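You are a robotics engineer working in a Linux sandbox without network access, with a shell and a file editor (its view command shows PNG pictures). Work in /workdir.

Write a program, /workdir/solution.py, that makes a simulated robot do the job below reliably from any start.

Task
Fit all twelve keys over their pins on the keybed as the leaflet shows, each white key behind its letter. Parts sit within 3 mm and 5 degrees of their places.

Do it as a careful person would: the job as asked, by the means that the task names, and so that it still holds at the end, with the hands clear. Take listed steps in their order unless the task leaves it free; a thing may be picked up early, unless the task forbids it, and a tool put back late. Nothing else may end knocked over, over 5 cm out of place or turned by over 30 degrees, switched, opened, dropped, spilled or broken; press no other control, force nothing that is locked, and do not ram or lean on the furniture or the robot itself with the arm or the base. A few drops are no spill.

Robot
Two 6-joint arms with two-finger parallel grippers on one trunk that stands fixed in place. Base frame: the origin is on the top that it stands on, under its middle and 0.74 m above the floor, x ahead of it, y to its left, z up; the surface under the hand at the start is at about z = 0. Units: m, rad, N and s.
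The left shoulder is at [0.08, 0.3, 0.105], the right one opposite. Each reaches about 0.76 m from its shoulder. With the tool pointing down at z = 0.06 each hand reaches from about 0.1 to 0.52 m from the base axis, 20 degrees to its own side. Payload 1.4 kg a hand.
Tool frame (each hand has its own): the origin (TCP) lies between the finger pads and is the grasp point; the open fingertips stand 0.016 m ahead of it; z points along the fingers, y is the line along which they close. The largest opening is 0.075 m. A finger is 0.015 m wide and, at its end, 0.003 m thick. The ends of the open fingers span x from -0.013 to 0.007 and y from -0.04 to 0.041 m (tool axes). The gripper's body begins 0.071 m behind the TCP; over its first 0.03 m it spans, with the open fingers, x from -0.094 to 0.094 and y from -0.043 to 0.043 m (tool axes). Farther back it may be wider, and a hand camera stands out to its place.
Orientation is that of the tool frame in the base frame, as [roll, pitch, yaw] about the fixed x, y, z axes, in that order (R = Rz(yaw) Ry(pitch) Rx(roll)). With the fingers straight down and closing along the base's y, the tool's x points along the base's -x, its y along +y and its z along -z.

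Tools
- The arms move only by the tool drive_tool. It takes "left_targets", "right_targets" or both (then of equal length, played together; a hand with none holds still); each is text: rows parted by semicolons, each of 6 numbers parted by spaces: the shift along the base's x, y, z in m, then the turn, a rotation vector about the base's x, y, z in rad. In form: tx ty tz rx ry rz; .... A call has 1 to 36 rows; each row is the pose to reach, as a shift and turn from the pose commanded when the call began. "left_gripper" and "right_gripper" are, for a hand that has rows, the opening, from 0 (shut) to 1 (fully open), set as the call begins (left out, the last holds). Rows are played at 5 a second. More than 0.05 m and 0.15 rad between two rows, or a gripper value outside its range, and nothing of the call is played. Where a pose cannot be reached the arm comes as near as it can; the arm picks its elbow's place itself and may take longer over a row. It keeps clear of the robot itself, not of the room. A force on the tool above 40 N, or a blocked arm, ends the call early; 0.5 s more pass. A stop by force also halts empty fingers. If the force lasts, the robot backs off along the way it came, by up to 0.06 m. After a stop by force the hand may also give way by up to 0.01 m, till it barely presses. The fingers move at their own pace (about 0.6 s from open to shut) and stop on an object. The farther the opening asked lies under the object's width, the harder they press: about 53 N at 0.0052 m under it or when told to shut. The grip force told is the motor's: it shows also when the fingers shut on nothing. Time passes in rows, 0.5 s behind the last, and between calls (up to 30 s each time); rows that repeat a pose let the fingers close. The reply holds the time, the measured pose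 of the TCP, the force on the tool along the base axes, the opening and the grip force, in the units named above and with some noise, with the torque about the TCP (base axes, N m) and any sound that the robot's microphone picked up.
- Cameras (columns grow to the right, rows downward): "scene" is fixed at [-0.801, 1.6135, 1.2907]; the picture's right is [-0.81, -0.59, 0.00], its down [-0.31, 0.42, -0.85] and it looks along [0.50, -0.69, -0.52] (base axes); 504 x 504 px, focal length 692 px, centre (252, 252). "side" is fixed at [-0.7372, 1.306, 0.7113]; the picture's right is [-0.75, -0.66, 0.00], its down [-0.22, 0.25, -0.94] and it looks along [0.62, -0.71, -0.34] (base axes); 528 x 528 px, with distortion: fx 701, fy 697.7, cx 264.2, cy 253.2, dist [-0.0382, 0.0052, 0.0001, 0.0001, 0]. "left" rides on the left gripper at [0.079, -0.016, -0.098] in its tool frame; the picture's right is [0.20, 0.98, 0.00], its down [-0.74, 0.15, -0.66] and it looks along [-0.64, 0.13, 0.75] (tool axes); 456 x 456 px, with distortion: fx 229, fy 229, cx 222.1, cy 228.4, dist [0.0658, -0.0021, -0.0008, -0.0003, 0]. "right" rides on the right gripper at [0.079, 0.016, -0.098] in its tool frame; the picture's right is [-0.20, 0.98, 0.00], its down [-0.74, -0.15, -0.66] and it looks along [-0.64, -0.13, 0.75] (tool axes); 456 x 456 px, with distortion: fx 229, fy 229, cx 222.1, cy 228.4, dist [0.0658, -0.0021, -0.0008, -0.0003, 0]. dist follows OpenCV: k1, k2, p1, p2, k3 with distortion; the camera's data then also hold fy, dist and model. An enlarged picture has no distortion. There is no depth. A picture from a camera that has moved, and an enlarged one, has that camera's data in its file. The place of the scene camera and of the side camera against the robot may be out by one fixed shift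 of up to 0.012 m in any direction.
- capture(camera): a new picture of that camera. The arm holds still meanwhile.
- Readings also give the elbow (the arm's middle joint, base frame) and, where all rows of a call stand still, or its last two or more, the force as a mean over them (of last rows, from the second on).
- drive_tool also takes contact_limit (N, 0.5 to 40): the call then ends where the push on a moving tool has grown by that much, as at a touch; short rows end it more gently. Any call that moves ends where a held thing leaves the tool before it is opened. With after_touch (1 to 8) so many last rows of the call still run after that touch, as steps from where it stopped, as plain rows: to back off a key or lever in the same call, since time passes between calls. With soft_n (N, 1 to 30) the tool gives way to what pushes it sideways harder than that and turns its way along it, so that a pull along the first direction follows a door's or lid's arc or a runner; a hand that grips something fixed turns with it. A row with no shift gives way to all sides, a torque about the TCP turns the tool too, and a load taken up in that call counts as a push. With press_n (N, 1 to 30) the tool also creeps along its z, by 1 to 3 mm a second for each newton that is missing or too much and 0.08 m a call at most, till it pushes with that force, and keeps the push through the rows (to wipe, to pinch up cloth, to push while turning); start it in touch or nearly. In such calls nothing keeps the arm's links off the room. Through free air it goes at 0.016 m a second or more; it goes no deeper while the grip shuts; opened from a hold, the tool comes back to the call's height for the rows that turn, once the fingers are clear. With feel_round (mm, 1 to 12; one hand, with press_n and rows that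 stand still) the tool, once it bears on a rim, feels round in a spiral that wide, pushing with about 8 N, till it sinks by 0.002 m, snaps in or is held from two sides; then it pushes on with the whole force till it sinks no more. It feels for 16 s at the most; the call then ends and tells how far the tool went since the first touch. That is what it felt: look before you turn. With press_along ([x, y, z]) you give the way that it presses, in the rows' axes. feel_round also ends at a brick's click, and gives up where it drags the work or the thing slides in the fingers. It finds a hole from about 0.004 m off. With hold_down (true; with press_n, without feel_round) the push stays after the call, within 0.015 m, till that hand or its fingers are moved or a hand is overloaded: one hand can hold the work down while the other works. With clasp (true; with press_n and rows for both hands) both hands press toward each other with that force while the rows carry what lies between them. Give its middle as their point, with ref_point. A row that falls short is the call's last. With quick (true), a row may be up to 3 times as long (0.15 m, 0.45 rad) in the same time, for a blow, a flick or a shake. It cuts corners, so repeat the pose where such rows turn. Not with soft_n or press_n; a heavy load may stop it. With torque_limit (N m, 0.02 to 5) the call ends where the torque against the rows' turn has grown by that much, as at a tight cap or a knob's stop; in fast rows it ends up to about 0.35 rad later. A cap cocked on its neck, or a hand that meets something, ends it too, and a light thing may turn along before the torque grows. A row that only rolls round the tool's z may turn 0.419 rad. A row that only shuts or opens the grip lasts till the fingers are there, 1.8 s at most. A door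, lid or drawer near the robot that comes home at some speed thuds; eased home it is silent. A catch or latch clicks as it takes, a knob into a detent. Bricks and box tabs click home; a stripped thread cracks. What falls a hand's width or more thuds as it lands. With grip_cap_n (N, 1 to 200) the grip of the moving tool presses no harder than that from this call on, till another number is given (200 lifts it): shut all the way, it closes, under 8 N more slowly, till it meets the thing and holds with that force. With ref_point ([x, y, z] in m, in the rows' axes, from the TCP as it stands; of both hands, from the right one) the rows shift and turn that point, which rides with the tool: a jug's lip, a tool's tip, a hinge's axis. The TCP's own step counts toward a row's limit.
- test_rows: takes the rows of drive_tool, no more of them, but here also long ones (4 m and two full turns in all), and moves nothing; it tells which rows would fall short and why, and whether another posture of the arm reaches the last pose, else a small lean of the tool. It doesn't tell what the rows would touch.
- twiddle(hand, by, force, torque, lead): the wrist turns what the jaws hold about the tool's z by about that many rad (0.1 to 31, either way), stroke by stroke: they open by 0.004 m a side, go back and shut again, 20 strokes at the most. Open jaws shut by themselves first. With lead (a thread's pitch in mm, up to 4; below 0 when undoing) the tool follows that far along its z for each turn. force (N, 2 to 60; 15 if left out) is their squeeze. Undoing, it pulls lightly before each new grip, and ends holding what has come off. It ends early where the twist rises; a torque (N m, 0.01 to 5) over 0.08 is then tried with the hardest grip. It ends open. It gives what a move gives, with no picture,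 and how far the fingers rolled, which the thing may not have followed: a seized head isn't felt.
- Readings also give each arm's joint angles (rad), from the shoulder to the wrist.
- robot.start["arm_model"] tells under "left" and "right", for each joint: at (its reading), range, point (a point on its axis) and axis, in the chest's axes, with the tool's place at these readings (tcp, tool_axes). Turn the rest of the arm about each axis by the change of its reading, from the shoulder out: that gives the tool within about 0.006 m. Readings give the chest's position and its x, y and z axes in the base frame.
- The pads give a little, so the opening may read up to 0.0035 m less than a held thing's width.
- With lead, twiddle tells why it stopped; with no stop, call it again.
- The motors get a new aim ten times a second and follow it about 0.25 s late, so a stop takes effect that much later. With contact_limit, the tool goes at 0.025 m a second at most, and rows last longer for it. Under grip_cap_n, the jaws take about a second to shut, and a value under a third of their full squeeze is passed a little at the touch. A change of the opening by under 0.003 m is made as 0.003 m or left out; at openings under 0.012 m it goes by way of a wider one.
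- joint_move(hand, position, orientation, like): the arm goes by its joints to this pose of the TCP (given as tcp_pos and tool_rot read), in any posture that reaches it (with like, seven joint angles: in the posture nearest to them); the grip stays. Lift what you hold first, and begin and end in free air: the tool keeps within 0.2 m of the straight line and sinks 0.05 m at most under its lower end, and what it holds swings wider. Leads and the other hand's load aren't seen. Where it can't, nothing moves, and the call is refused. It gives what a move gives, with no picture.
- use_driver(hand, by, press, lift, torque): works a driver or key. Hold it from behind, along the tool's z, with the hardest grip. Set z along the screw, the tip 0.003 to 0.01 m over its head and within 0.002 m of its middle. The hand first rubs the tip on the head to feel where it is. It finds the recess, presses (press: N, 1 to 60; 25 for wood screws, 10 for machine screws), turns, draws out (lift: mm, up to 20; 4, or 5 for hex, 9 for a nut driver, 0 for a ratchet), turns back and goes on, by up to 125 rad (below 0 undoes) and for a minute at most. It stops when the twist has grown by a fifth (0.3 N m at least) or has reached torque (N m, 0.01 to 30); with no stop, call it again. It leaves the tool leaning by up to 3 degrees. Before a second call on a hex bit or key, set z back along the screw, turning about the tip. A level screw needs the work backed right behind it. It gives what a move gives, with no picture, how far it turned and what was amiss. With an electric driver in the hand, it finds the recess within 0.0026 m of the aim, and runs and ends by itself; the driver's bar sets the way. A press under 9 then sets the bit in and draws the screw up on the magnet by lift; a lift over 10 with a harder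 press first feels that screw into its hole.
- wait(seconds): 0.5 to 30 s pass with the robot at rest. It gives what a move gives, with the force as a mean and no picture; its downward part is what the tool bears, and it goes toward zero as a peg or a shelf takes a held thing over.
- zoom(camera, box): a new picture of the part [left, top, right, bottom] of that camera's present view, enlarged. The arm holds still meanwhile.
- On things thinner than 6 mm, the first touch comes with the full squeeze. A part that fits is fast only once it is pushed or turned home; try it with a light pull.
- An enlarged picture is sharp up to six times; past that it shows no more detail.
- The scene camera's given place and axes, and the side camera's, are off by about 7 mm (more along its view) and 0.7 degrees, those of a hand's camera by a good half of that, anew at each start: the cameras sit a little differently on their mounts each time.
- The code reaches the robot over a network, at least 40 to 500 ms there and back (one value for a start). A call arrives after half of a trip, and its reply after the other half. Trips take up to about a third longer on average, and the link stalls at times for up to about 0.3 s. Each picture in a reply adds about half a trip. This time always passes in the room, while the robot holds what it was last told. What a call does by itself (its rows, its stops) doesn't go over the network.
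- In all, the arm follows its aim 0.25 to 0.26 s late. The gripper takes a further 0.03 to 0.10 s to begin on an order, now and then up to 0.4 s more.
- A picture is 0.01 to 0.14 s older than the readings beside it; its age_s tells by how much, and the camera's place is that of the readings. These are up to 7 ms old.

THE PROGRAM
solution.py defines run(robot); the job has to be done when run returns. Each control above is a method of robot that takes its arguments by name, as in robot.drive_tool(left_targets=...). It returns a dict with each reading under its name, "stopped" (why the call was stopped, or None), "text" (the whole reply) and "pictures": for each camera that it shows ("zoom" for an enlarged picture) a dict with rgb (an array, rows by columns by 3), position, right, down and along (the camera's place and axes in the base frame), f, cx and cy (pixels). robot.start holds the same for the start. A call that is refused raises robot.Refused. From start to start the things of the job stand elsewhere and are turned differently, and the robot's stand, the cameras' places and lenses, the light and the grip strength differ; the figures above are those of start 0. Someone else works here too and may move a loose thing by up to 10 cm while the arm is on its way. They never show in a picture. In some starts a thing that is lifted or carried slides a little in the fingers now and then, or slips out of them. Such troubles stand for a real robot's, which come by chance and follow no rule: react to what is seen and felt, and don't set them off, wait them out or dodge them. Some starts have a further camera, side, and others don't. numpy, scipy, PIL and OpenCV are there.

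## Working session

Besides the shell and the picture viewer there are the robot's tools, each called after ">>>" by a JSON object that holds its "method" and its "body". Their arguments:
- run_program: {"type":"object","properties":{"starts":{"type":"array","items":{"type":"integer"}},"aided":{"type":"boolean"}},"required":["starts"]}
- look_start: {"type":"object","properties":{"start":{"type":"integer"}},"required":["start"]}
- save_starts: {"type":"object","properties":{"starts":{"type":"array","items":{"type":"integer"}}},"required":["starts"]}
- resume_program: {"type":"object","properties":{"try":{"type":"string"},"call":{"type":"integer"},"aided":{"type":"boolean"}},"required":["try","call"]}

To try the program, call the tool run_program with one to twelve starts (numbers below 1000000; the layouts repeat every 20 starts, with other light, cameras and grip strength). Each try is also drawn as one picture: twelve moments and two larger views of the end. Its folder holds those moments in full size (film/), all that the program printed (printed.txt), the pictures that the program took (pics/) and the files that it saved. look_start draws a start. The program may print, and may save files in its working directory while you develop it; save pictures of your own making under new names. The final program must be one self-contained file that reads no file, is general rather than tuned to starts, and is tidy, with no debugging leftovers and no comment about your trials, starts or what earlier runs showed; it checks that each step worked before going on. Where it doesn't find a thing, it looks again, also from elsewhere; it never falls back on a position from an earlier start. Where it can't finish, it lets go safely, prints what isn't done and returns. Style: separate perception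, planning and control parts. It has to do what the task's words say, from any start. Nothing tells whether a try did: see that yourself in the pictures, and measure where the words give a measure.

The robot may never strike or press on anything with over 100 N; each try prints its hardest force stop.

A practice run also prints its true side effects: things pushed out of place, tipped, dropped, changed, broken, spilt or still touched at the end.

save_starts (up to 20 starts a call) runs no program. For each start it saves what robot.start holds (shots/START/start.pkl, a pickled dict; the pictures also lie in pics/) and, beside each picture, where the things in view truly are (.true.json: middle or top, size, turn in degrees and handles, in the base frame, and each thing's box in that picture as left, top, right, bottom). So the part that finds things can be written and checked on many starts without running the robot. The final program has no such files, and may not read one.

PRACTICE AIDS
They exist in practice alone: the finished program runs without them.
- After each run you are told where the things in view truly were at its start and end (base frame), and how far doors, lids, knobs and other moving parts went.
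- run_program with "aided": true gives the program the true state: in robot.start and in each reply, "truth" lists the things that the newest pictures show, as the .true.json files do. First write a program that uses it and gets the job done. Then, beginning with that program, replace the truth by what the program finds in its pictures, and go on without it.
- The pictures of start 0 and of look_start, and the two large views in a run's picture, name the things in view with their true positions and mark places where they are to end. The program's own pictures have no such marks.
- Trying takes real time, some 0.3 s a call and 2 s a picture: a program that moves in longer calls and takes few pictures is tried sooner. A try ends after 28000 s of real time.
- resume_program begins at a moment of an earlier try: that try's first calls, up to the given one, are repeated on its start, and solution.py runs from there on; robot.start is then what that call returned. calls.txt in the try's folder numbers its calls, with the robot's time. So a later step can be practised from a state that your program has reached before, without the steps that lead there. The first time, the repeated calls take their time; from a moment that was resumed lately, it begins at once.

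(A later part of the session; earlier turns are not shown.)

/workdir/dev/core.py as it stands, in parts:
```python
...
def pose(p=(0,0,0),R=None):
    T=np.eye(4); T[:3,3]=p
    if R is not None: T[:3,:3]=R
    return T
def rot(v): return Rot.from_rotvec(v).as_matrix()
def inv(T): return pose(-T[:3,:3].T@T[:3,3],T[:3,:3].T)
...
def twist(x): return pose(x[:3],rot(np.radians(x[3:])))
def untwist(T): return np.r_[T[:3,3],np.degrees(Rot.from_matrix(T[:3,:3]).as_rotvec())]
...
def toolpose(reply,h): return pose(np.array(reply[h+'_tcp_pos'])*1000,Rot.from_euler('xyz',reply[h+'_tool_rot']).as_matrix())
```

```bash
cd /workdir; ls runs/005_start6 runs/005_start6/pics | head -100; python - <<'E'
import pickle,cv2,numpy as np
L=pickle.load(open('runs/005_start6/log.pkl','rb'))
ims=[];
for e in L['log']:
    if e['kind']=='pic' and 'box' not in e and e['cam'] in('left','right'):
        im=np.ascontiguousarray(np.asarray(e['pic']['rgb'])[:,:,::-1]); cv2.putText(im,e['tag'],(5,440),0,.7,(0,255,255),2); ims.append(im)
print(len(ims))
ims+= [ims[0]*0]*(16-len(ims))
cv2.imwrite('pics/m.png',np.vstack([np.hstack(ims[i*4:i*4+4]) for i in range(4)]))
E
```

```text
runs/005_start6:
calls.txt
film
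film.png
log.pkl
pics
printed.txt
solution.py

runs/005_start6/pics:
000_left.json
000_left.png
000_right.json
000_right.png
000_scene.json
000_scene.png
000_side.json
000_side.png
002_left.json
002_left.png
003_zoom.json
003_zoom.png
004_zoom.json
004_zoom.png
005_zoom.json
005_zoom.png
008_left.json
008_left.png
009_zoom.json
009_zoom.png
010_zoom.json
010_zoom.png
011_zoom.json
011_zoom.png
013_left.json
013_left.png
014_zoom.json
014_zoom.png
015_zoom.json
015_zoom.png
016_zoom.json
016_zoom.png
019_left.json
019_left.png
020_zoom.json
020_zoom.png
021_zoom.json
021_zoom.png
023_left.json
023_left.png
024_zoom.json
024_zoom.png
025_zoom.json
025_zoom.png
028_right.json
028_right.png
029_zoom.json
029_zoom.png
030_zoom.json
030_zoom.png
031_zoom.json
031_zoom.png
033_right.json
033_right.png
034_zoom.json
034_zoom.png
035_zoom.json
035_zoom.png
036_zoom.json
036_zoom.png
038_right.json
038_right.png
039_zoom.json
039_zoom.png
040_zoom.json
040_zoom.png
041_zoom.json
041_zoom.png
044_right.json
044_right.png
045_zoom.json
045_zoom.png
046_zoom.json
046_zoom.png
048_right.json
048_right.png
049_zoom.json
049_zoom.png
050_zoom.json
050_zoom.png
054_left.json
054_left.png
057_left.json
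057_left.png
060_left.json
060_left.png
063_left.json
063_left.png
064_zoom.json
064_zoom.png
15
```

View /workdir/pics/m.png

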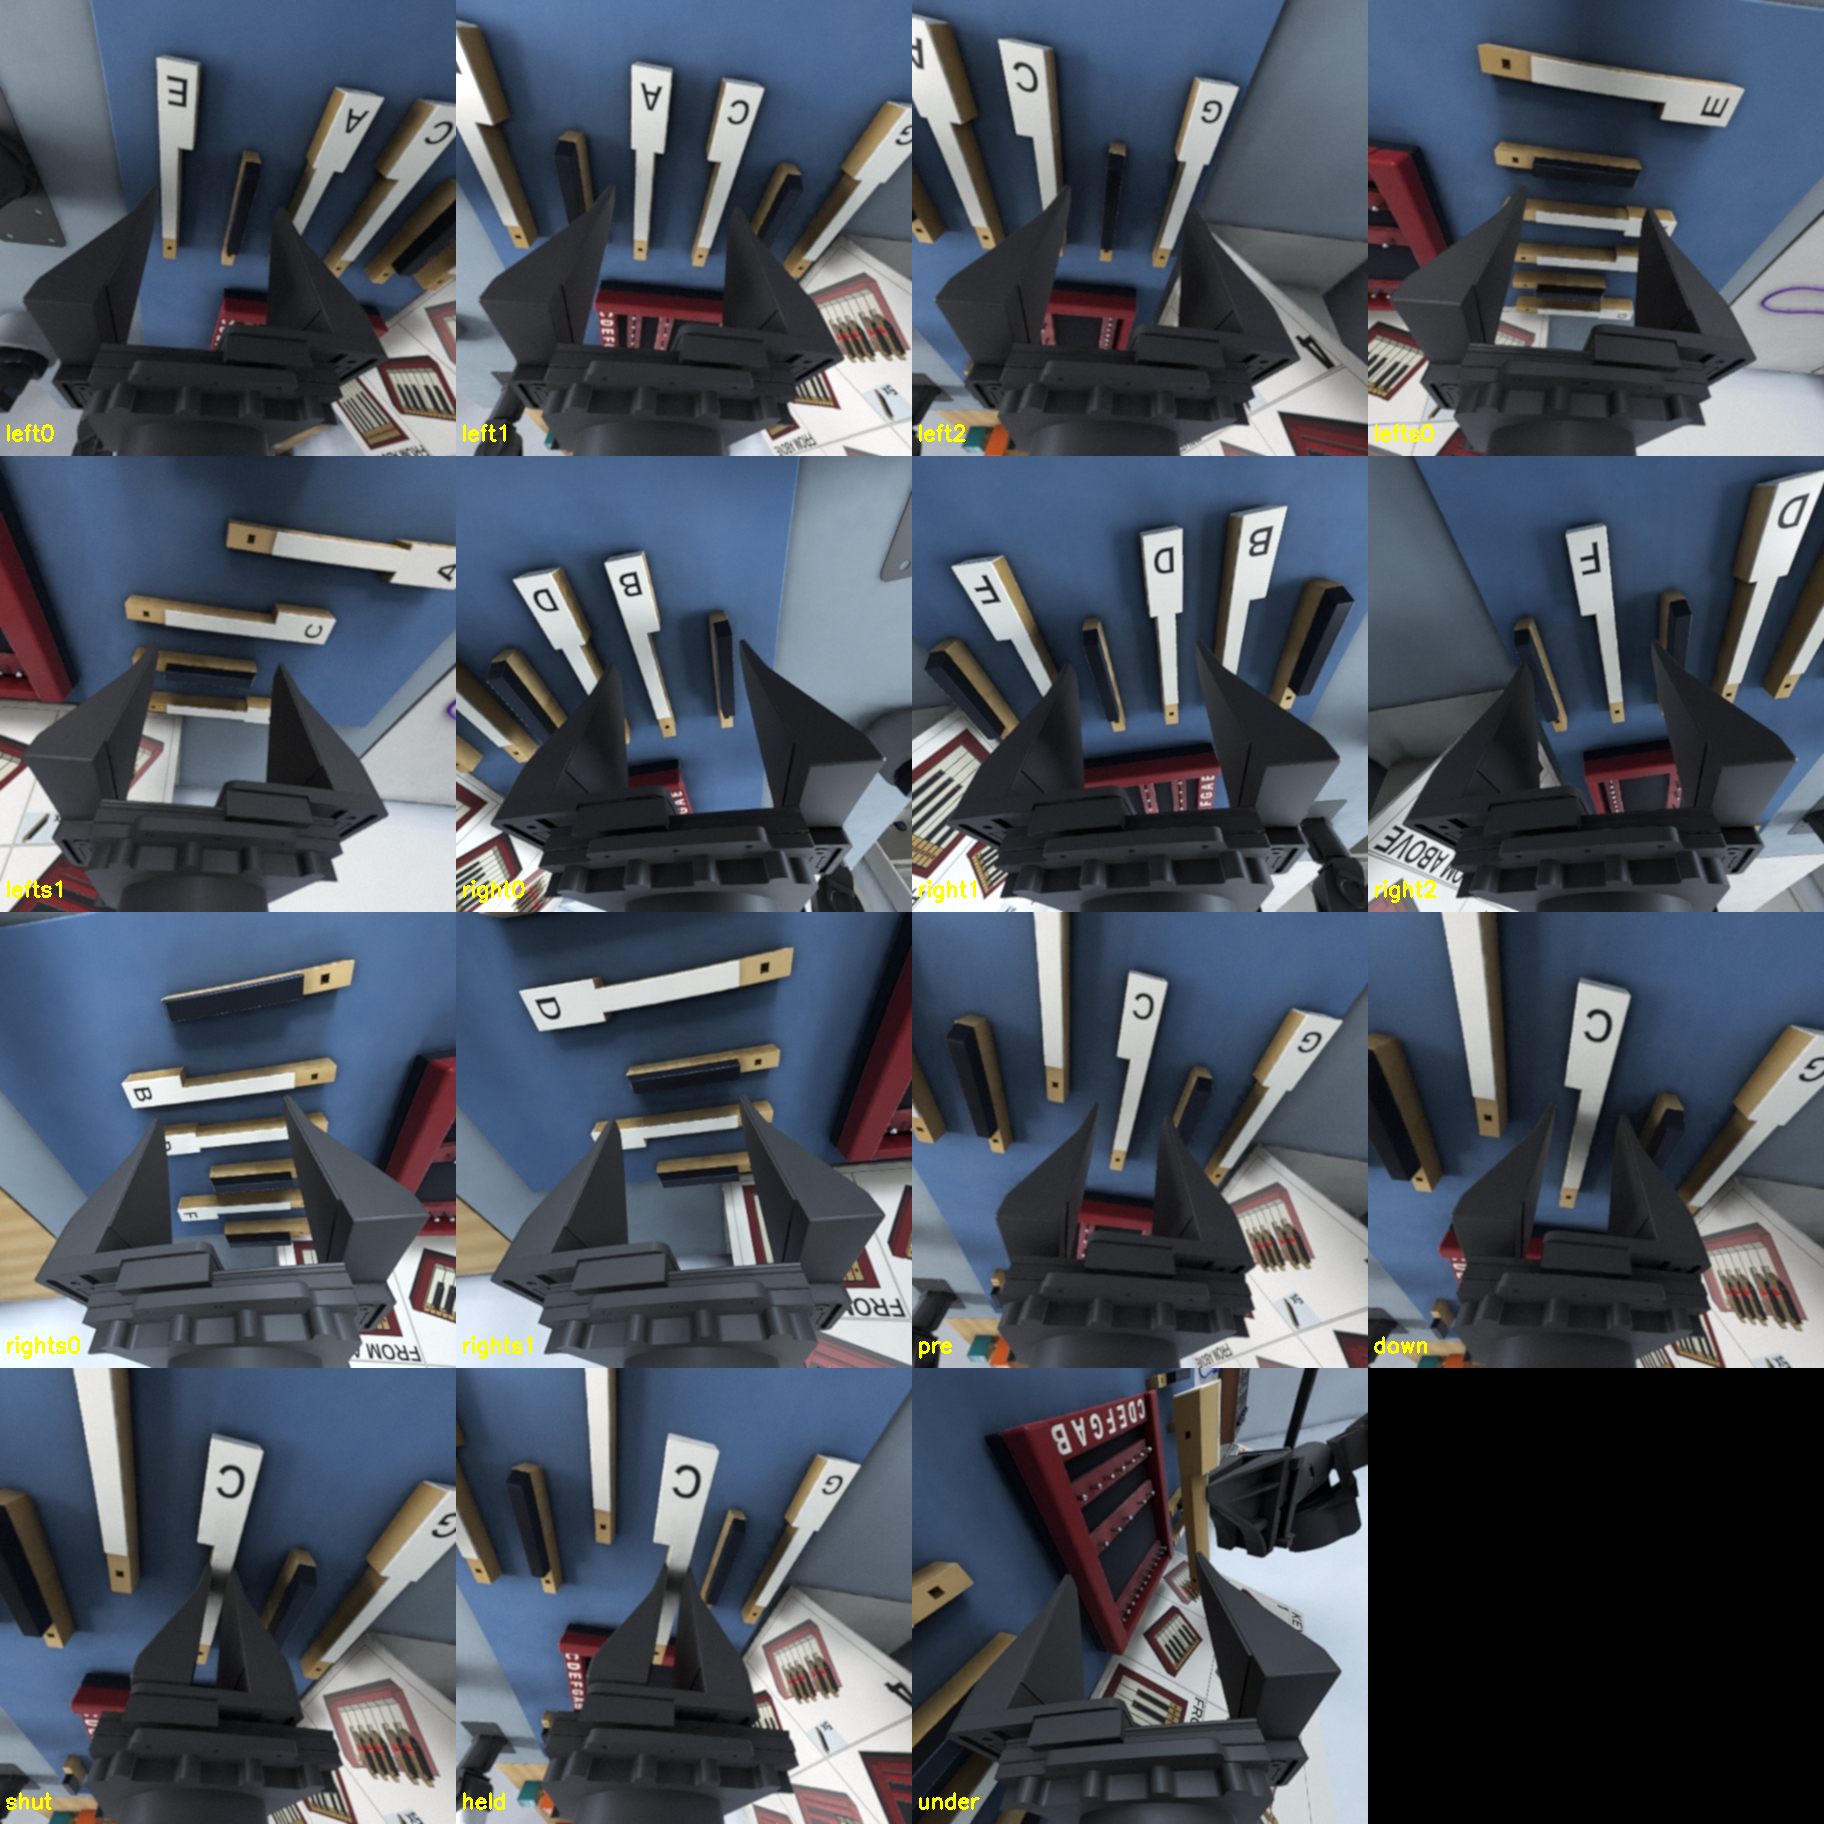

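View /workdir/start0/pics/000_scene.png

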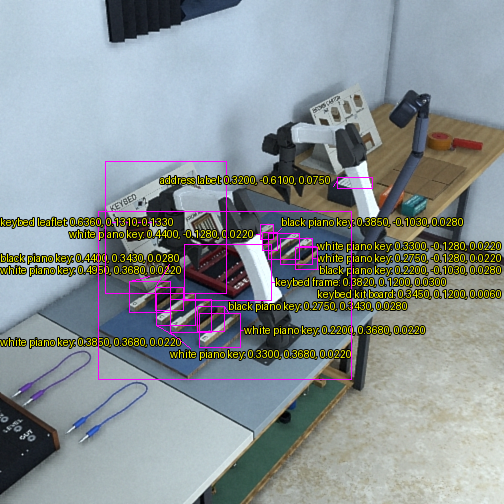

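```bash
cd /workdir; python - <<'E'
import pickle,cv2,numpy as np
L=pickle.load(open('runs/003_start6/log.pkl','rb'))
ims=[];
for e in L['log']:
    if e['kind']=='pic' and 'box' not in e and e['cam'] in('left','right'):
        im=np.ascontiguousarray(np.asarray(e['pic']['rgb'])[:,:,::-1]); cv2.putText(im,e['tag']+str(np.round(e['reply']['left_tcp_pos'],2)),(5,440),0,.6,(0,255,255),2); ims.append(im)
L=pickle.load(open('runs/004_start6/log.pkl','rb'))
for e in L['log']:
    if e['kind']=='pic' and 'box' not in e and e['cam'] in('left','right') and len(ims)<10:
        im=np.ascontiguousarray(np.asarray(e['pic']['rgb'])[:,:,::-1]); cv2.putText(im,e['tag']+str(np.round(e['reply']['left_tcp_pos'],2)),(5,440),0,.6,(0,255,255),2); ims.append(im)
for h in ('left','right'):
    ims.append(np.ascontiguousarray(np.asarray(L['start']['pictures'][h]['rgb'])[:,:,::-1]))
print(len(ims))
ims+= [ims[0]*0]*(12-len(ims))
cv2.imwrite('pics/m.png',np.vstack([np.hstack(ims[i*4:i*4+4]) for i in range(3)]))
E
cat shots/6/pics/*left.true.json | head -c 3000; ls shots/6/pics
```

```text
12
{"time_s": 0.0, "things": [{"name": "white piano key", "centre": [0.385, 0.318, 0.022], "size": [0.022, 0.165, 0.02], "yaw": -180.0, "tilt": 0, "foot_top_z": [0.012, 0.032], "box": [138, 129, 352, 182]}, {"name": "white piano key", "centre": [0.33, -0.178, 0.022], "size": [0.022, 0.165, 0.02], "yaw": 0.0, "tilt": 0, "foot_top_z": [0.012, 0.032]}, {"name": "white piano key", "centre": [0.22, 0.318, 0.022], "size": [0.022, 0.165, 0.02], "yaw": -180.0, "tilt": 0, "foot_top_z": [0.012, 0.032]}, {"name": "white piano key", "centre": [0.44, -0.178, 0.022], "size": [0.022, 0.165, 0.02], "yaw": 0.0, "tilt": 0, "foot_top_z": [0.012, 0.032]}, {"name": "white piano key", "centre": [0.495, 0.318, 0.022], "size": [0.022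, 0.165, 0.02], "yaw": -180.0, "tilt": 0, "foot_top_z": [0.012, 0.032], "box": [149, 232, 271, 265]}, {"name": "white piano key", "centre": [0.33, 0.318, 0.022], "size": [0.022, 0.165, 0.02], "yaw": -180.0, "tilt": 0, "foot_top_z": [0.012, 0.032], "box": [127, 19, 403, 110]}, {"name": "white piano key", "centre": [0.275, -0.178, 0.022], "size": [0.022, 0.165, 0.02], "yaw": 0.0, "tilt": 0, "foot_top_z": [0.012, 0.032]}, {"name": "black piano key", "centre": [0.275, 0.293, 0.028], "size": [0.011, 0.116, 0.032], "yaw": -180.0, "tilt": 0, "foot_top_z": [0.012, 0.044]}, {"name": "black piano key", "centre": [0.44, 0.293, 0.028], "size": [0.011, 0.116, 0.032], "yaw": -180.0, "tilt": 0, "foot_top_z": [0.012, 0.044], "box": [143, 187, 269, 228]}, {"name": "black piano key", "centre": [0.22, -0.153, 0.028], "size": [0.011, 0.116, 0.032], "yaw": 0.0, "tilt": 0, "foot_top_z": [0.012, 0.044]}, {"name": "black piano key", "centre": [0.385, -0.153, 0.028], "size": [0.011, 0.116, 0.032], "yaw": 0.0, "tilt": 0, "foot_top_z": [0.012, 0.044]}, {"name": "black piano key", "centre": [0.495, -0.153, 0.028], "size": [0.011, 0.116, 0.032], "yaw": 0.0, "tilt": 0, "foot_top_z": [0.012, 0.044]}, {"name": "keybed frame", "centre": [0.382, 0.07, 0.03], "size": [0.208, 0.202, 0.036], "yaw": -90.0, "tilt": 0, "foot_top_z": [0.012, 0.048], "box": [-26, -20, 87, 242]}, {"name": "keybed kit board", "centre": [0.345, 0.07, 0.006], "size": [0.9, 0.35, 0.012], "yaw": -90.0, "tilt": 0, "foot_top_z": [0.0, 0.012], "box": [-26, -20, 470, 272]}, {"name": "keybed leaflet", "centre": [0.63, 0.07, 0.133], "size": [0.42, 0.193, 0.265], "yaw": -90.0, "tilt": 0, "foot_top_z": [0.0, 0.265], "box": [-25, 239, 190, 475]}, {"name": "address label", "centre": [0.32, -0.66, 0.075], "size": [0.076, 0.114, 0.0], "yaw": -90.0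, "tilt": 0, "foot_top_z": [0.075, 0.076]}]}000_left.json
000_left.png
000_left.true.json
000_right.json
000_right.png
000_right.true.json
000_scene.json
000_scene.png
000_scene.true.json
000_side.json
000_side.png
000_side.true.json
```

View /workdir/pics/m.png

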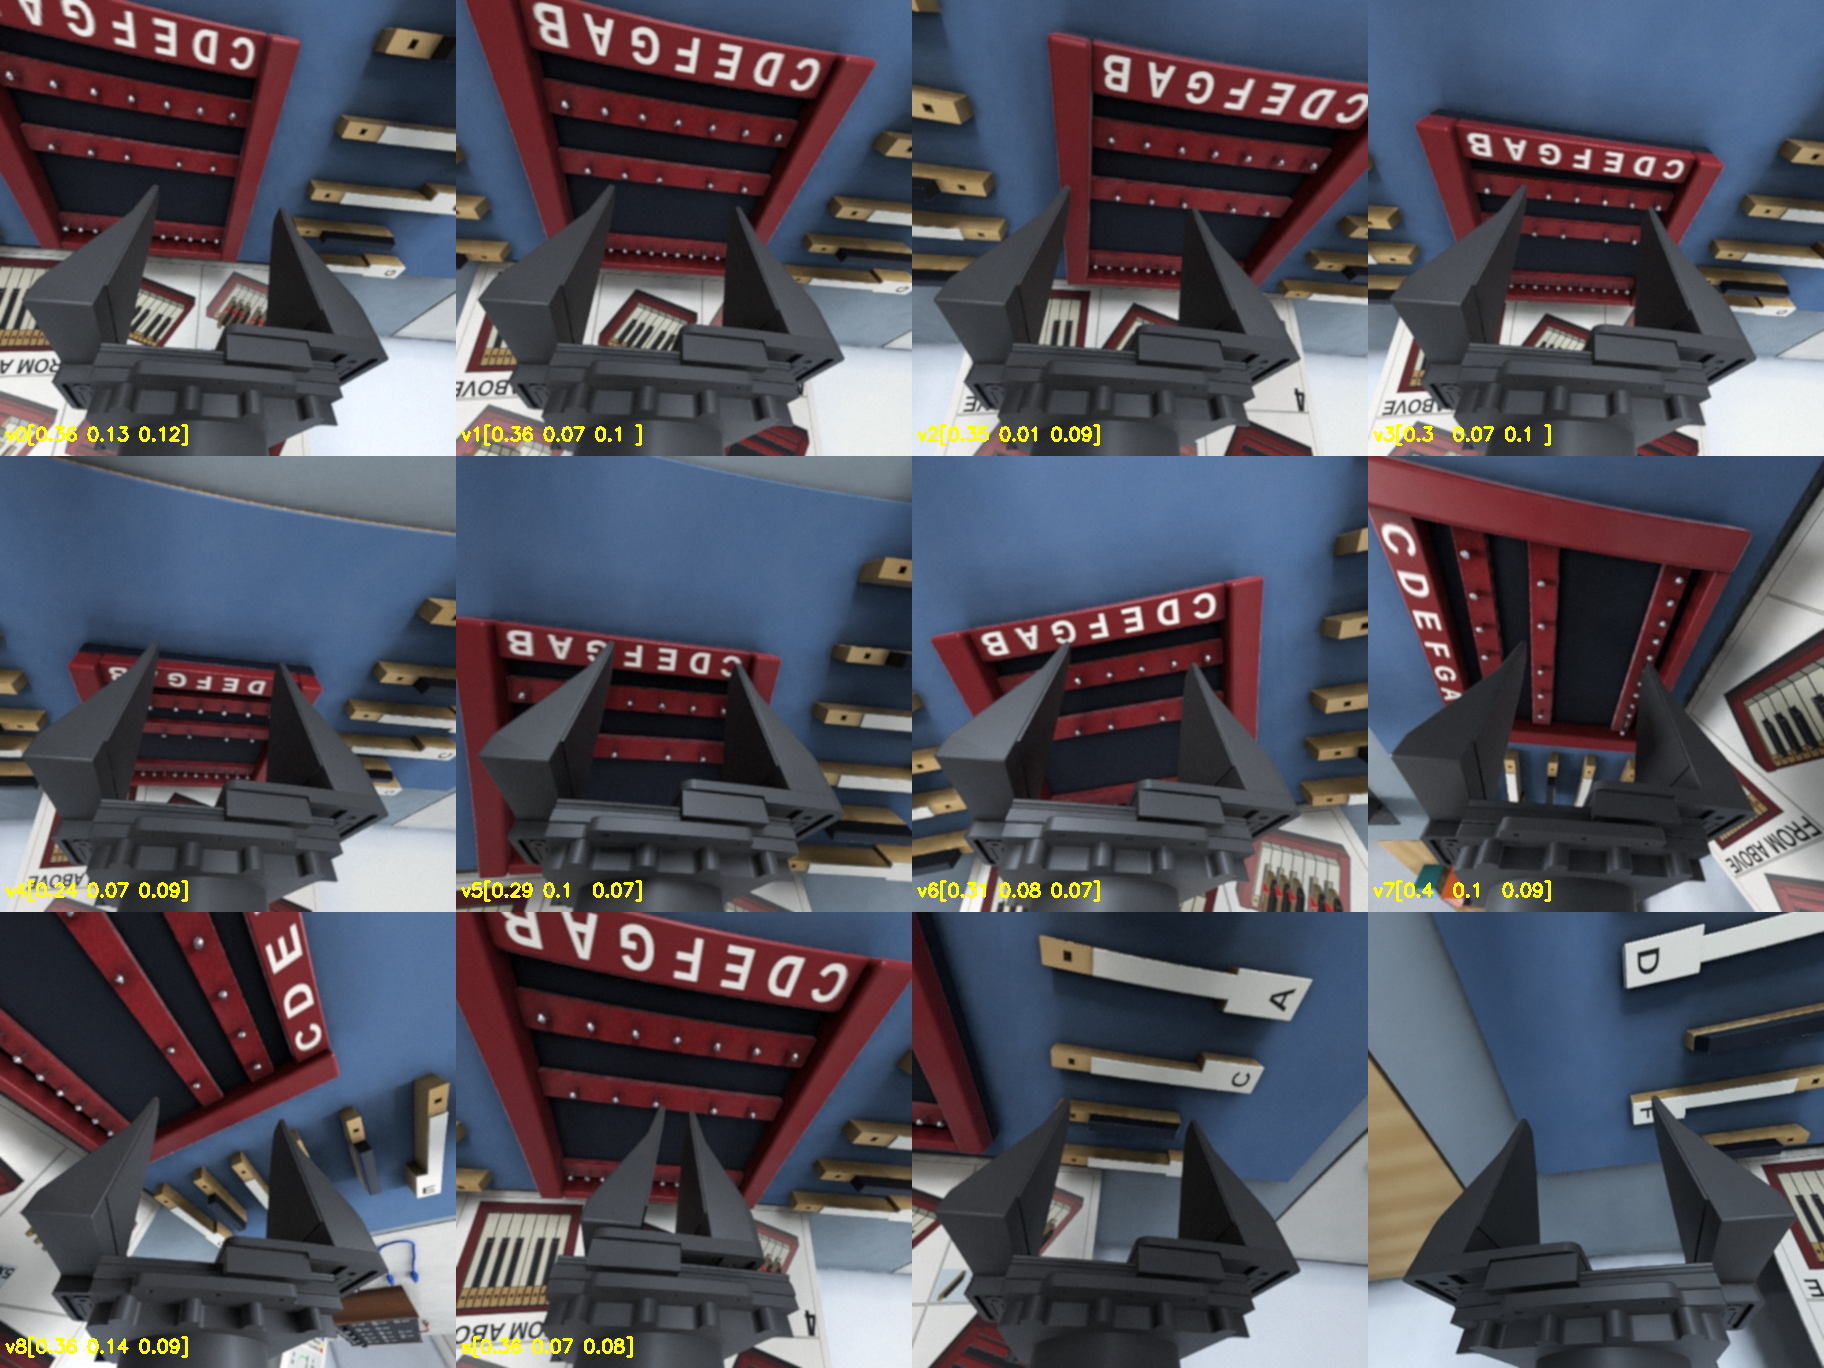

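```bash
cd /workdir; cat dev/ba1.py | head -40; cat exp/e2.py; cat dev/fing.py
```

```text
import sys; sys.path.insert(0,'dev')
from core import *
import pickle,json
from scipy.optimize import least_squares
P0=dict(hb=12,hc=30,vi=84.5,us=-79,ws=24,ubk=91,wbk=29,rf0=-64,rf1=-46,rm0=-21,rm1=-3,rb0=64,rb1=82,wr=18.5,r=1.0,us0=-101,wf=13,fs=0,uc0=-101,uc1=101,vo=104)
def bed(P):
    P=type('P',(),P); n=lambda a,b,c:(a,b,c)
    B=[([-101,-104,0],[101,104,P.hb],DARK,0.3,(50,50,2)),
       ([P.uc0,P.vi,P.hb],[P.uc1,P.vo,P.hc],RED,P.r,(60,6,5)),([P.uc0,-P.vo,P.hb],[P.uc1,-P.vi,P.hc],RED,P.r,(60,6,5)),
       ([P.us0,-P.vi,P.hb],[P.us,P.vi,P.ws],RED,P.r,(4,50,2)),([P.ubk,-P.vi,P.hb],[P.uc1,P.vi,P.wbk],RED,P.r,(2,50,2))]
    for a,b in((P.rf0,P.rf1),(P.rm0,P.rm1),(P.rb0,P.rb1)):
        B.append(([a,-P.vi,P.wf],[b,P.vi,P.wr],RED,0.2,(4,50,1)))
    return B
BOARD=[([-212,-450,-12],[138,450,0],BLUE,0)]
views=[]
for run,sel in (('003',None),('004',(0,9,12,20))):
    L=pickle.load(open(f'runs/{run}_start6/log.pkl','rb')); vs=[]
    for e in L['log']:
        if e['kind']!='pic': continue
        p=Pic(e['pic']); p.mask=gripmask(p,inv(p.T)@toolpose(e['reply'],'left'),e['reply']['left_opening']*1000)
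        if 'box' not in e: vs.append(dict(pics=[],T0=inv(pose([382,70,12]))@p.T,tag=run+e['tag'],reply=e['reply']))
        vs[-1]['pics'].append(p)
    views+=vs if sel is None else [vs[i] for i in sel]
def fitpose(v,B,rngs,pics=None):
    E=box_edges(B)
    for rng in rngs:
        ps=pics or v['pics']; obs=[observe(p,v['T'],B,rng*p.f/229,mask=p.mask,extra=BOARD) for p in ps]
        f=lambda x:np.concatenate([residual(p,twist(x)@v['T'],B,o,E=E)*229/p.f for p,o in zip(ps,obs) if len(o[0])]+[x*0.05])
        s=least_squares(f,np.zeros(6),loss='cauchy',f_scale=max(.3,rng/5)); v['T']=twist(s.x)@v['T']
    return s
if __name__=='__main__':
  P=dict(P0); keys=[k for k in P if k not in('uc0','uc1','vo')]
  for v in views:
    v['T']=twist(np.array([0,5,5,0,0,-3.]))@v['T0']; s=fitpose(v,bed(P),[20,14,8,5],v['pics'][:1]); print(v['tag'],len(s.fun),np.median(np.abs(s.fun)))
  for rng in (4,3,2,2,1.5,1.5):
    B=bed(P); obs=[[observe(p,v['T'],B,rng*p.f/229,mask=p.mask,extra=BOARD) for p in v['pics']] for v in views]
    def f(x):
        B=bed({**P,**dict(zip(keys,x))}); E=box_edges(B); r=[]
        for i,v in enumerate(views):
            T=twist(x[len(keys)+6*i:][:6])@v['T']
def run(robot):
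    x=X(robot); h='left'
    def show(t): 
        p,R=x.pose(h); print(t,((p-ref)*1000).round(1),(Rot.from_matrix(R@DOWN.T).as_rotvec()*1000).round(0),x.last[h+'_wrist_force'],x.last['time_s'])
    try:
        ref=np.array([0.365,0.07,0.075])
        x.goto(h,[0.365,0.07,0.11],DOWN,grip=0.2,fix=0)
        x.goto(h,ref,DOWN)
        show('start'); x.cap(h,'s')
        for ax in (1,0,2):
            for k,sg in enumerate([1]*6+[-1]*8+[1]*2):
                d=np.zeros(6); d[ax]=sg*0.001
                x.rows(h,[d,d],tag=f'ax{ax}'); show(f'ax{ax} {sg}')
                if k%2: x.cap(h,f'ax{ax}_{k}')
        for k,sg in enumerate([1]*4+[-1]*6+[1]*2):
            d=np.zeros(6); d[5]=sg*0.004
            x.rows(h,[d,d],tag='yaw'); show(f'yaw {sg}')
            if k%2: x.cap(h,f'yaw_{k}')
        for k in range(3):
            robot_r=robot.wait(seconds=2); x.last=robot_r; show('wait')
        x.cap(h,'w')
    finally:
        x.save()
import sys; sys.path.insert(0,'dev')
from core import *
import pickle
L=pickle.load(open('runs/003_start6/log.pkl','rb'))
e=[e for e in L['log'] if e['kind']=='pic'][0]; p=Pic(e['pic']); Ttc=inv(toolpose(e['reply'],'left'))@p.T
print(Ttc)
K=np.array([[p.f,0,p.cx],[0,p.f,p.cy],[0,0,1]])
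def ray(X,Y): 
    n=cv2.undistortPoints(np.array([[[10+X/4,170+Y/4]]],float),K,p.dist)[0,0]; return Ttc[:3,:3]@np.r_[n,1]
for nm,s,a,b in [('tip',-1,(588,65),(788,978)),('outer base',-1,(57,522),(462,1438)),('inner base',-1,(333,541),(703,1455)),('pad end',-1,(385,460),(722,1377)),('knee',-1,(110,435),(495,1352)),
  ('tip',1,(1085,148),(903,997)),('pad end',1,(1245,557),(960,1400)),('outer base',1,(1512,752),(1190,1592)),('inner base',1,(1292,652),(982,1500)),('far',1,(1030,625),(840,1483))]:
    r1=ray(*a); r2=ray(b[0],b[1]-880); d=np.array([0,s*(74.9-15.6)/2,0])
    t=np.linalg.lstsq(np.c_[r1,-r2],d,rcond=None)[0]; P=Ttc[:3,3]+r1*t[0]; print(nm,s,P-[0,s*74.9/2,0],r1*t[0]-r2*t[1]-d)
```

```bash
cd /workdir; cat > dev/kin1.py <<'E'
import sys; sys.path.insert(0,'dev')
from core import *
import pickle
from scipy.optimize import least_squares
import ba3, ba2
st=pickle.load(open('runs/005_start6/log.pkl','rb'))['start']
J=[0,1,3,4,5,6]
class K:
    def __init__(s,h):
        m=st['arm_model'][h]; s.q0=np.array(m['at'])[J]; s.a=np.array(m['axis'])[J]; s.a/=np.linalg.norm(s.a,axis=1)[:,None]
        c=np.array(st['chest position']); s.p=(np.array(m['point'])[J]+c)*1000
        s.T0=pose((np.array(m['tcp'])+c)*1000,Rot.from_matrix(np.array(m['tool_axes']).T).as_matrix())
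    def fk(s,q):
        T=np.eye(4)
        for a,p,d in zip(s.a,s.p,q-s.q0):
            R=rot(a*d); T=T@pose(p-R@p,R)
        return T@s.T0
    def ik(s,T,q):
        return least_squares(lambda q:untwist(inv(T)@s.fk(q))*[1,1,1,3,3,3],q).x
if __name__=='__main__':
  S={'left':[],'right':[]}
  for v,T in zip(ba3.views,pickle.load(open('dev/ba3.pkl','rb'))[1]):
    if 'reply' in v: S['left'].append((v['tag'],v['reply'],pose([382,70,12])@v['T0'],pose([382,70,12])@T))
  for v,T in zip(ba2.views,pickle.load(open('dev/ba2.pkl','rb'))[1]):
    S['left' if v['side']>0 else 'right'].append((v['tag'],v['reply'],pose([0,0,12])@v['T0'],pose([0,0,12])@T))
  for h in S:
    k=K(h); D=[]
    for tag,r,Tr,Tt in S[h]:
        q=np.array(r[h+'_joint angles'])[J]; Tl=toolpose(r,h); print(tag,untwist(inv(k.fk(q))@Tl),untwist(inv(Tl)@Tr))
        D.append((tag,q,Tl,Tr,Tt))
    M=pose(*(lambda x:(np.mean([t[:3,3] for t in x],0),Rot.from_matrix([t[:3,:3] for t in x]).mean().as_matrix()))([inv(d[2])@d[3] for d in D]))
    Q=[k.ik(d[3]@inv(M),d[1]) for d in D]
    for model in (0,1):
        def f(x):
            r=[]
            for q,d in zip(Q,D):
                dq=np.radians(x[:6]).copy()
                if model: 
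                    T=k.fk(q); rad=np.hypot(T[0,3]-60,abs(T[1,3]-k.p[0,1])); dq[1]+=np.radians(x[15])*(rad-330)/100;  dq[2]+=np.radians(x[16])*(rad-330)/100
                T=pose(x[12:15])@k.fk(q+dq)@M@twist(x[6:12]); e=untwist(d[4]@inv(T)); r.append(np.r_[d[4][:3,3]-T[:3,3],e[3:]*3])
            return np.r_[np.ravel(r),x/np.r_[[3]*6,3,3,3,.4,.4,.4,3,3,3,1,1]*.7]
        s=least_squares(f,np.zeros(17)); print(h,model,s.x)
        for d,r in zip(D,s.fun[:6*len(D)].reshape(-1,6)): print('   ',d[0],r/[1,1,1,3,3,3])
E
python dev/kin1.py
```

```text
003v0 [-0.17 -0.54 -0.15  0.11 -0.03  0.03] [ 78.   -16.2  -98.52 -34.34 -27.93  74.73]
003v1 [-0.15 -0.32  0.1   0.05 -0.03 -0.04] [ 78.13 -16.13 -98.53 -34.32 -27.94  74.73]
003v2 [-0.44 -0.44 -0.3   0.08  0.02  0.02] [ 78.59 -15.89 -98.38 -34.41 -28.01  74.71]
003v3 [ 0.02 -0.19  0.07 -0.03 -0.05 -0.03] [ 77.77 -15.97 -98.63 -34.25 -27.99  74.71]
003v4 [ 0.06 -0.28 -0.17  0.04  0.07  0.03] [ 78.07 -15.88 -98.45 -34.35 -28.04  74.69]
003v6 [ 0.03 -0.49 -0.03  0.02  0.04  0.04] [ 78.27 -15.63 -98.29 -34.35 -28.01  74.78]
003v7 [-0.54  0.33  0.29 -0.07  0.02 -0.03] [ 79.27 -15.89 -98.68 -34.34 -28.04  74.72]
003v8 [-0.11 -0.06  0.01  0.03  0.04 -0.04] [ 77.91 -16.38 -98.32 -34.35 -27.98  74.76]
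004s [-0.09 -0.65  0.13  0.03 -0.04  0.13] [ 78.22 -16.02 -98.37 -34.32 -27.96  74.68]
004ax0_1 [-0.14 -0.46 -0.26 -0.02 -0.07  0.02] [ 78.29 -15.91 -98.32 -34.23 -27.98  74.77]
004ax0_7 [-0.05 -0.52  0.17 -0.04 -0.06  0.02] [ 78.01 -15.73 -98.63 -34.25 -27.98  74.74]
004ax2_7 [-0.44 -0.23 -0.34  0.02 -0.08  0.02] [ 78.15 -16.07 -98.45 -34.29 -28.04  74.7 ]
left0 [-0.35  0.03  0.02  0.02 -0.02  0.03] [ 79.42 -16.06 -98.18 -34.42 -28.01  74.63]
left1 [ 0.07 -0.34  0.49  0.06 -0.01  0.03] [ 79.34 -15.65 -98.52 -34.36 -27.97  74.68]
left2 [-0.11  0.08  0.1   0.06 -0.06 -0.03] [ 78.55 -15.9  -98.53 -34.38 -27.93  74.82]
lefts0 [ 0.15 -0.39 -0.1  -0.01  0.05  0.03] [ 78.14 -15.78 -98.23 -34.28 -27.98  74.7 ]
lefts1 [ 0.1  -0.49  0.29 -0.    0.04 -0.03] [ 78.18 -15.48 -98.74 -34.34 -28.    74.65]
pre [-0.4  -0.15  0.13  0.03  0.03  0.03] [ 79.31 -15.86 -98.33 -34.39 -28.07  74.66]
down [-0.03  0.   -0.12  0.01  0.01  0.03] [ 79.13 -15.9  -98.19 -34.37 -27.97  74.69]
left 0 [ 0.45  0.46  0.05  0.73  1.5  -2.74  2.14  1.14 -6.94 -0.57 -0.14 -0.15  2.45 -2.71 -0.93  0.    0.  ]
    003v0 [-0.57 -0.12  0.11 -0.03 -0.12  0.15]
    003v1 [-0.37  0.19 -0.14  0.06  0.03  0.03]
    003v2 [ 0.61  0.56 -0.55  0.07  0.03  0.11]
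    003v3 [-0.78 -0.39 -0.73  0.16  0.07 -0.08]
    003v4 [ 0.37  0.87 -1.24  0.02 -0.02  0.05]
    003v6 [ 1.04 -0.27 -1.01  0.05 -0.17  0.27]
    003v7 [-0.28 -0.1  -0.01  0.31 -0.09 -0.04]
    003v8 [-0.56 -0.85 -0.3  -0.15 -0.   -0.09]
    004s [ 0.36  0.45  0.05 -0.03  0.08  0.03]
    004ax0_1 [ 0.06 -0.02 -0.31 -0.02  0.03 -0.02]
    004ax0_7 [-0.49 -0.38 -0.21 -0.04  0.03 -0.08]
    004ax2_7 [ 0.17  0.48 -0.45 -0.02  0.07  0.06]
    left0 [-0.08  0.   -0.22 -0.2  -0.12 -0.07]
    left1 [-0.11  0.02  0.44 -0.23 -0.11 -0.06]
    left2 [-0.48  0.9   1.03 -0.28 -0.13  0.09]
    lefts0 [-0.2  -0.81  0.36 -0.16  0.06 -0.13]
    lefts1 [ 0.83 -0.29  1.79 -0.4   0.21 -0.11]
    pre [ 0.43 -0.61  0.6  -0.03  0.06 -0.13]
    down [ 0.2   0.24  0.73 -0.19 -0.05  0.04]
left 1 [ 0.45  0.44  0.04  0.76  1.5  -2.74  2.13  1.12 -6.92 -0.57 -0.14 -0.15  2.55 -2.69 -1.06  0.02  0.  ]
    003v0 [-0.56 -0.13  0.1  -0.03 -0.12  0.15]
    003v1 [-0.37  0.18 -0.13  0.06  0.02  0.03]
    003v2 [ 0.6   0.55 -0.5   0.06  0.02  0.11]
    003v3 [-0.78 -0.42 -0.75  0.16  0.07 -0.08]
    003v4 [ 0.37  0.82 -1.27  0.03 -0.01  0.05]
    003v6 [ 1.04 -0.28 -1.06  0.05 -0.17  0.27]
    003v7 [-0.28 -0.13  0.03  0.3  -0.1  -0.04]
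    003v8 [-0.58 -0.85 -0.3  -0.15  0.   -0.09]
    004s [ 0.35  0.45  0.07 -0.03  0.07  0.03]
    004ax0_1 [ 0.05 -0.02 -0.29 -0.02  0.02 -0.02]
    004ax0_7 [-0.5  -0.38 -0.18 -0.04  0.02 -0.08]
    004ax2_7 [ 0.16  0.48 -0.42 -0.03  0.07  0.06]
    left0 [-0.04 -0.01 -0.27 -0.2  -0.09 -0.07]
    left1 [-0.1   0.03  0.41 -0.24 -0.1  -0.06]
    left2 [-0.5   0.92  1.08 -0.28 -0.15  0.09]
    lefts0 [-0.16 -0.79  0.33 -0.16  0.09 -0.13]
    lefts1 [ 0.82 -0.25  1.77 -0.4   0.22 -0.11]
    pre [ 0.43 -0.6   0.58 -0.03  0.05 -0.13]
    down [ 0.17  0.25  0.72 -0.19 -0.05  0.04]
right0 [ 0.35 -0.16  0.44 -0.04  0.05  0.03] [ 78.2   16.59 -97.71 -29.43 -36.23  96.83]
right1 [ 0.23 -0.13 -0.02  0.04  0.03  0.03] [ 78.08  16.55 -97.48 -29.46 -36.24  96.83]
right2 [ 0.16  0.32  0.39 -0.09  0.03  0.03] [ 77.89  16.55 -97.85 -29.52 -36.11  96.82]
rights0 [ 0.19 -0.48 -0.23 -0.05 -0.06 -0.03] [ 78.5   16.88 -97.58 -29.42 -36.28  96.83]
rights1 [ 0.   -0.63 -0.24  0.08  0.04 -0.02] [ 78.84  16.71 -97.51 -29.51 -36.29  96.86]
right 0 [ 0.19  0.35 -0.5   4.27 -0.13 -2.42  0.34  0.03  1.21  0.19  0.2   0.11 16.12 -1.39 -1.55  0.    0.  ]
    right0 [ 0.66 -0.96 -0.79 -0.06  0.05 -0.16]
    right1 [ 0.51  0.6   0.44 -0.02  0.14  0.13]
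    right2 [-0.81 -0.12  0.19  0.07 -0.07 -0.01]
    rights0 [ 0.48 -0.11 -0.55 -0.11  0.06 -0.08]
    rights1 [ 0.04  0.52  0.62  0.07 -0.02  0.14]
right 1 [ 0.36  0.71 -0.44  3.81 -0.15 -2.25  0.19  0.62  0.29  0.17  0.2   0.11 15.08 -2.89 -0.29 -0.25  0.03]
    right0 [ 0.41 -1.1  -0.78  0.04 -0.13 -0.15]
    right1 [ 0.45  0.67  0.62 -0.05  0.12  0.13]
    right2 [-0.58 -0.07 -0.24 -0.04  0.1  -0.01]
    rights0 [ 0.27 -0.17 -0.35 -0.04 -0.06 -0.09]
    rights1 [0.27 0.51 0.74 0.04 0.07 0.14]
```

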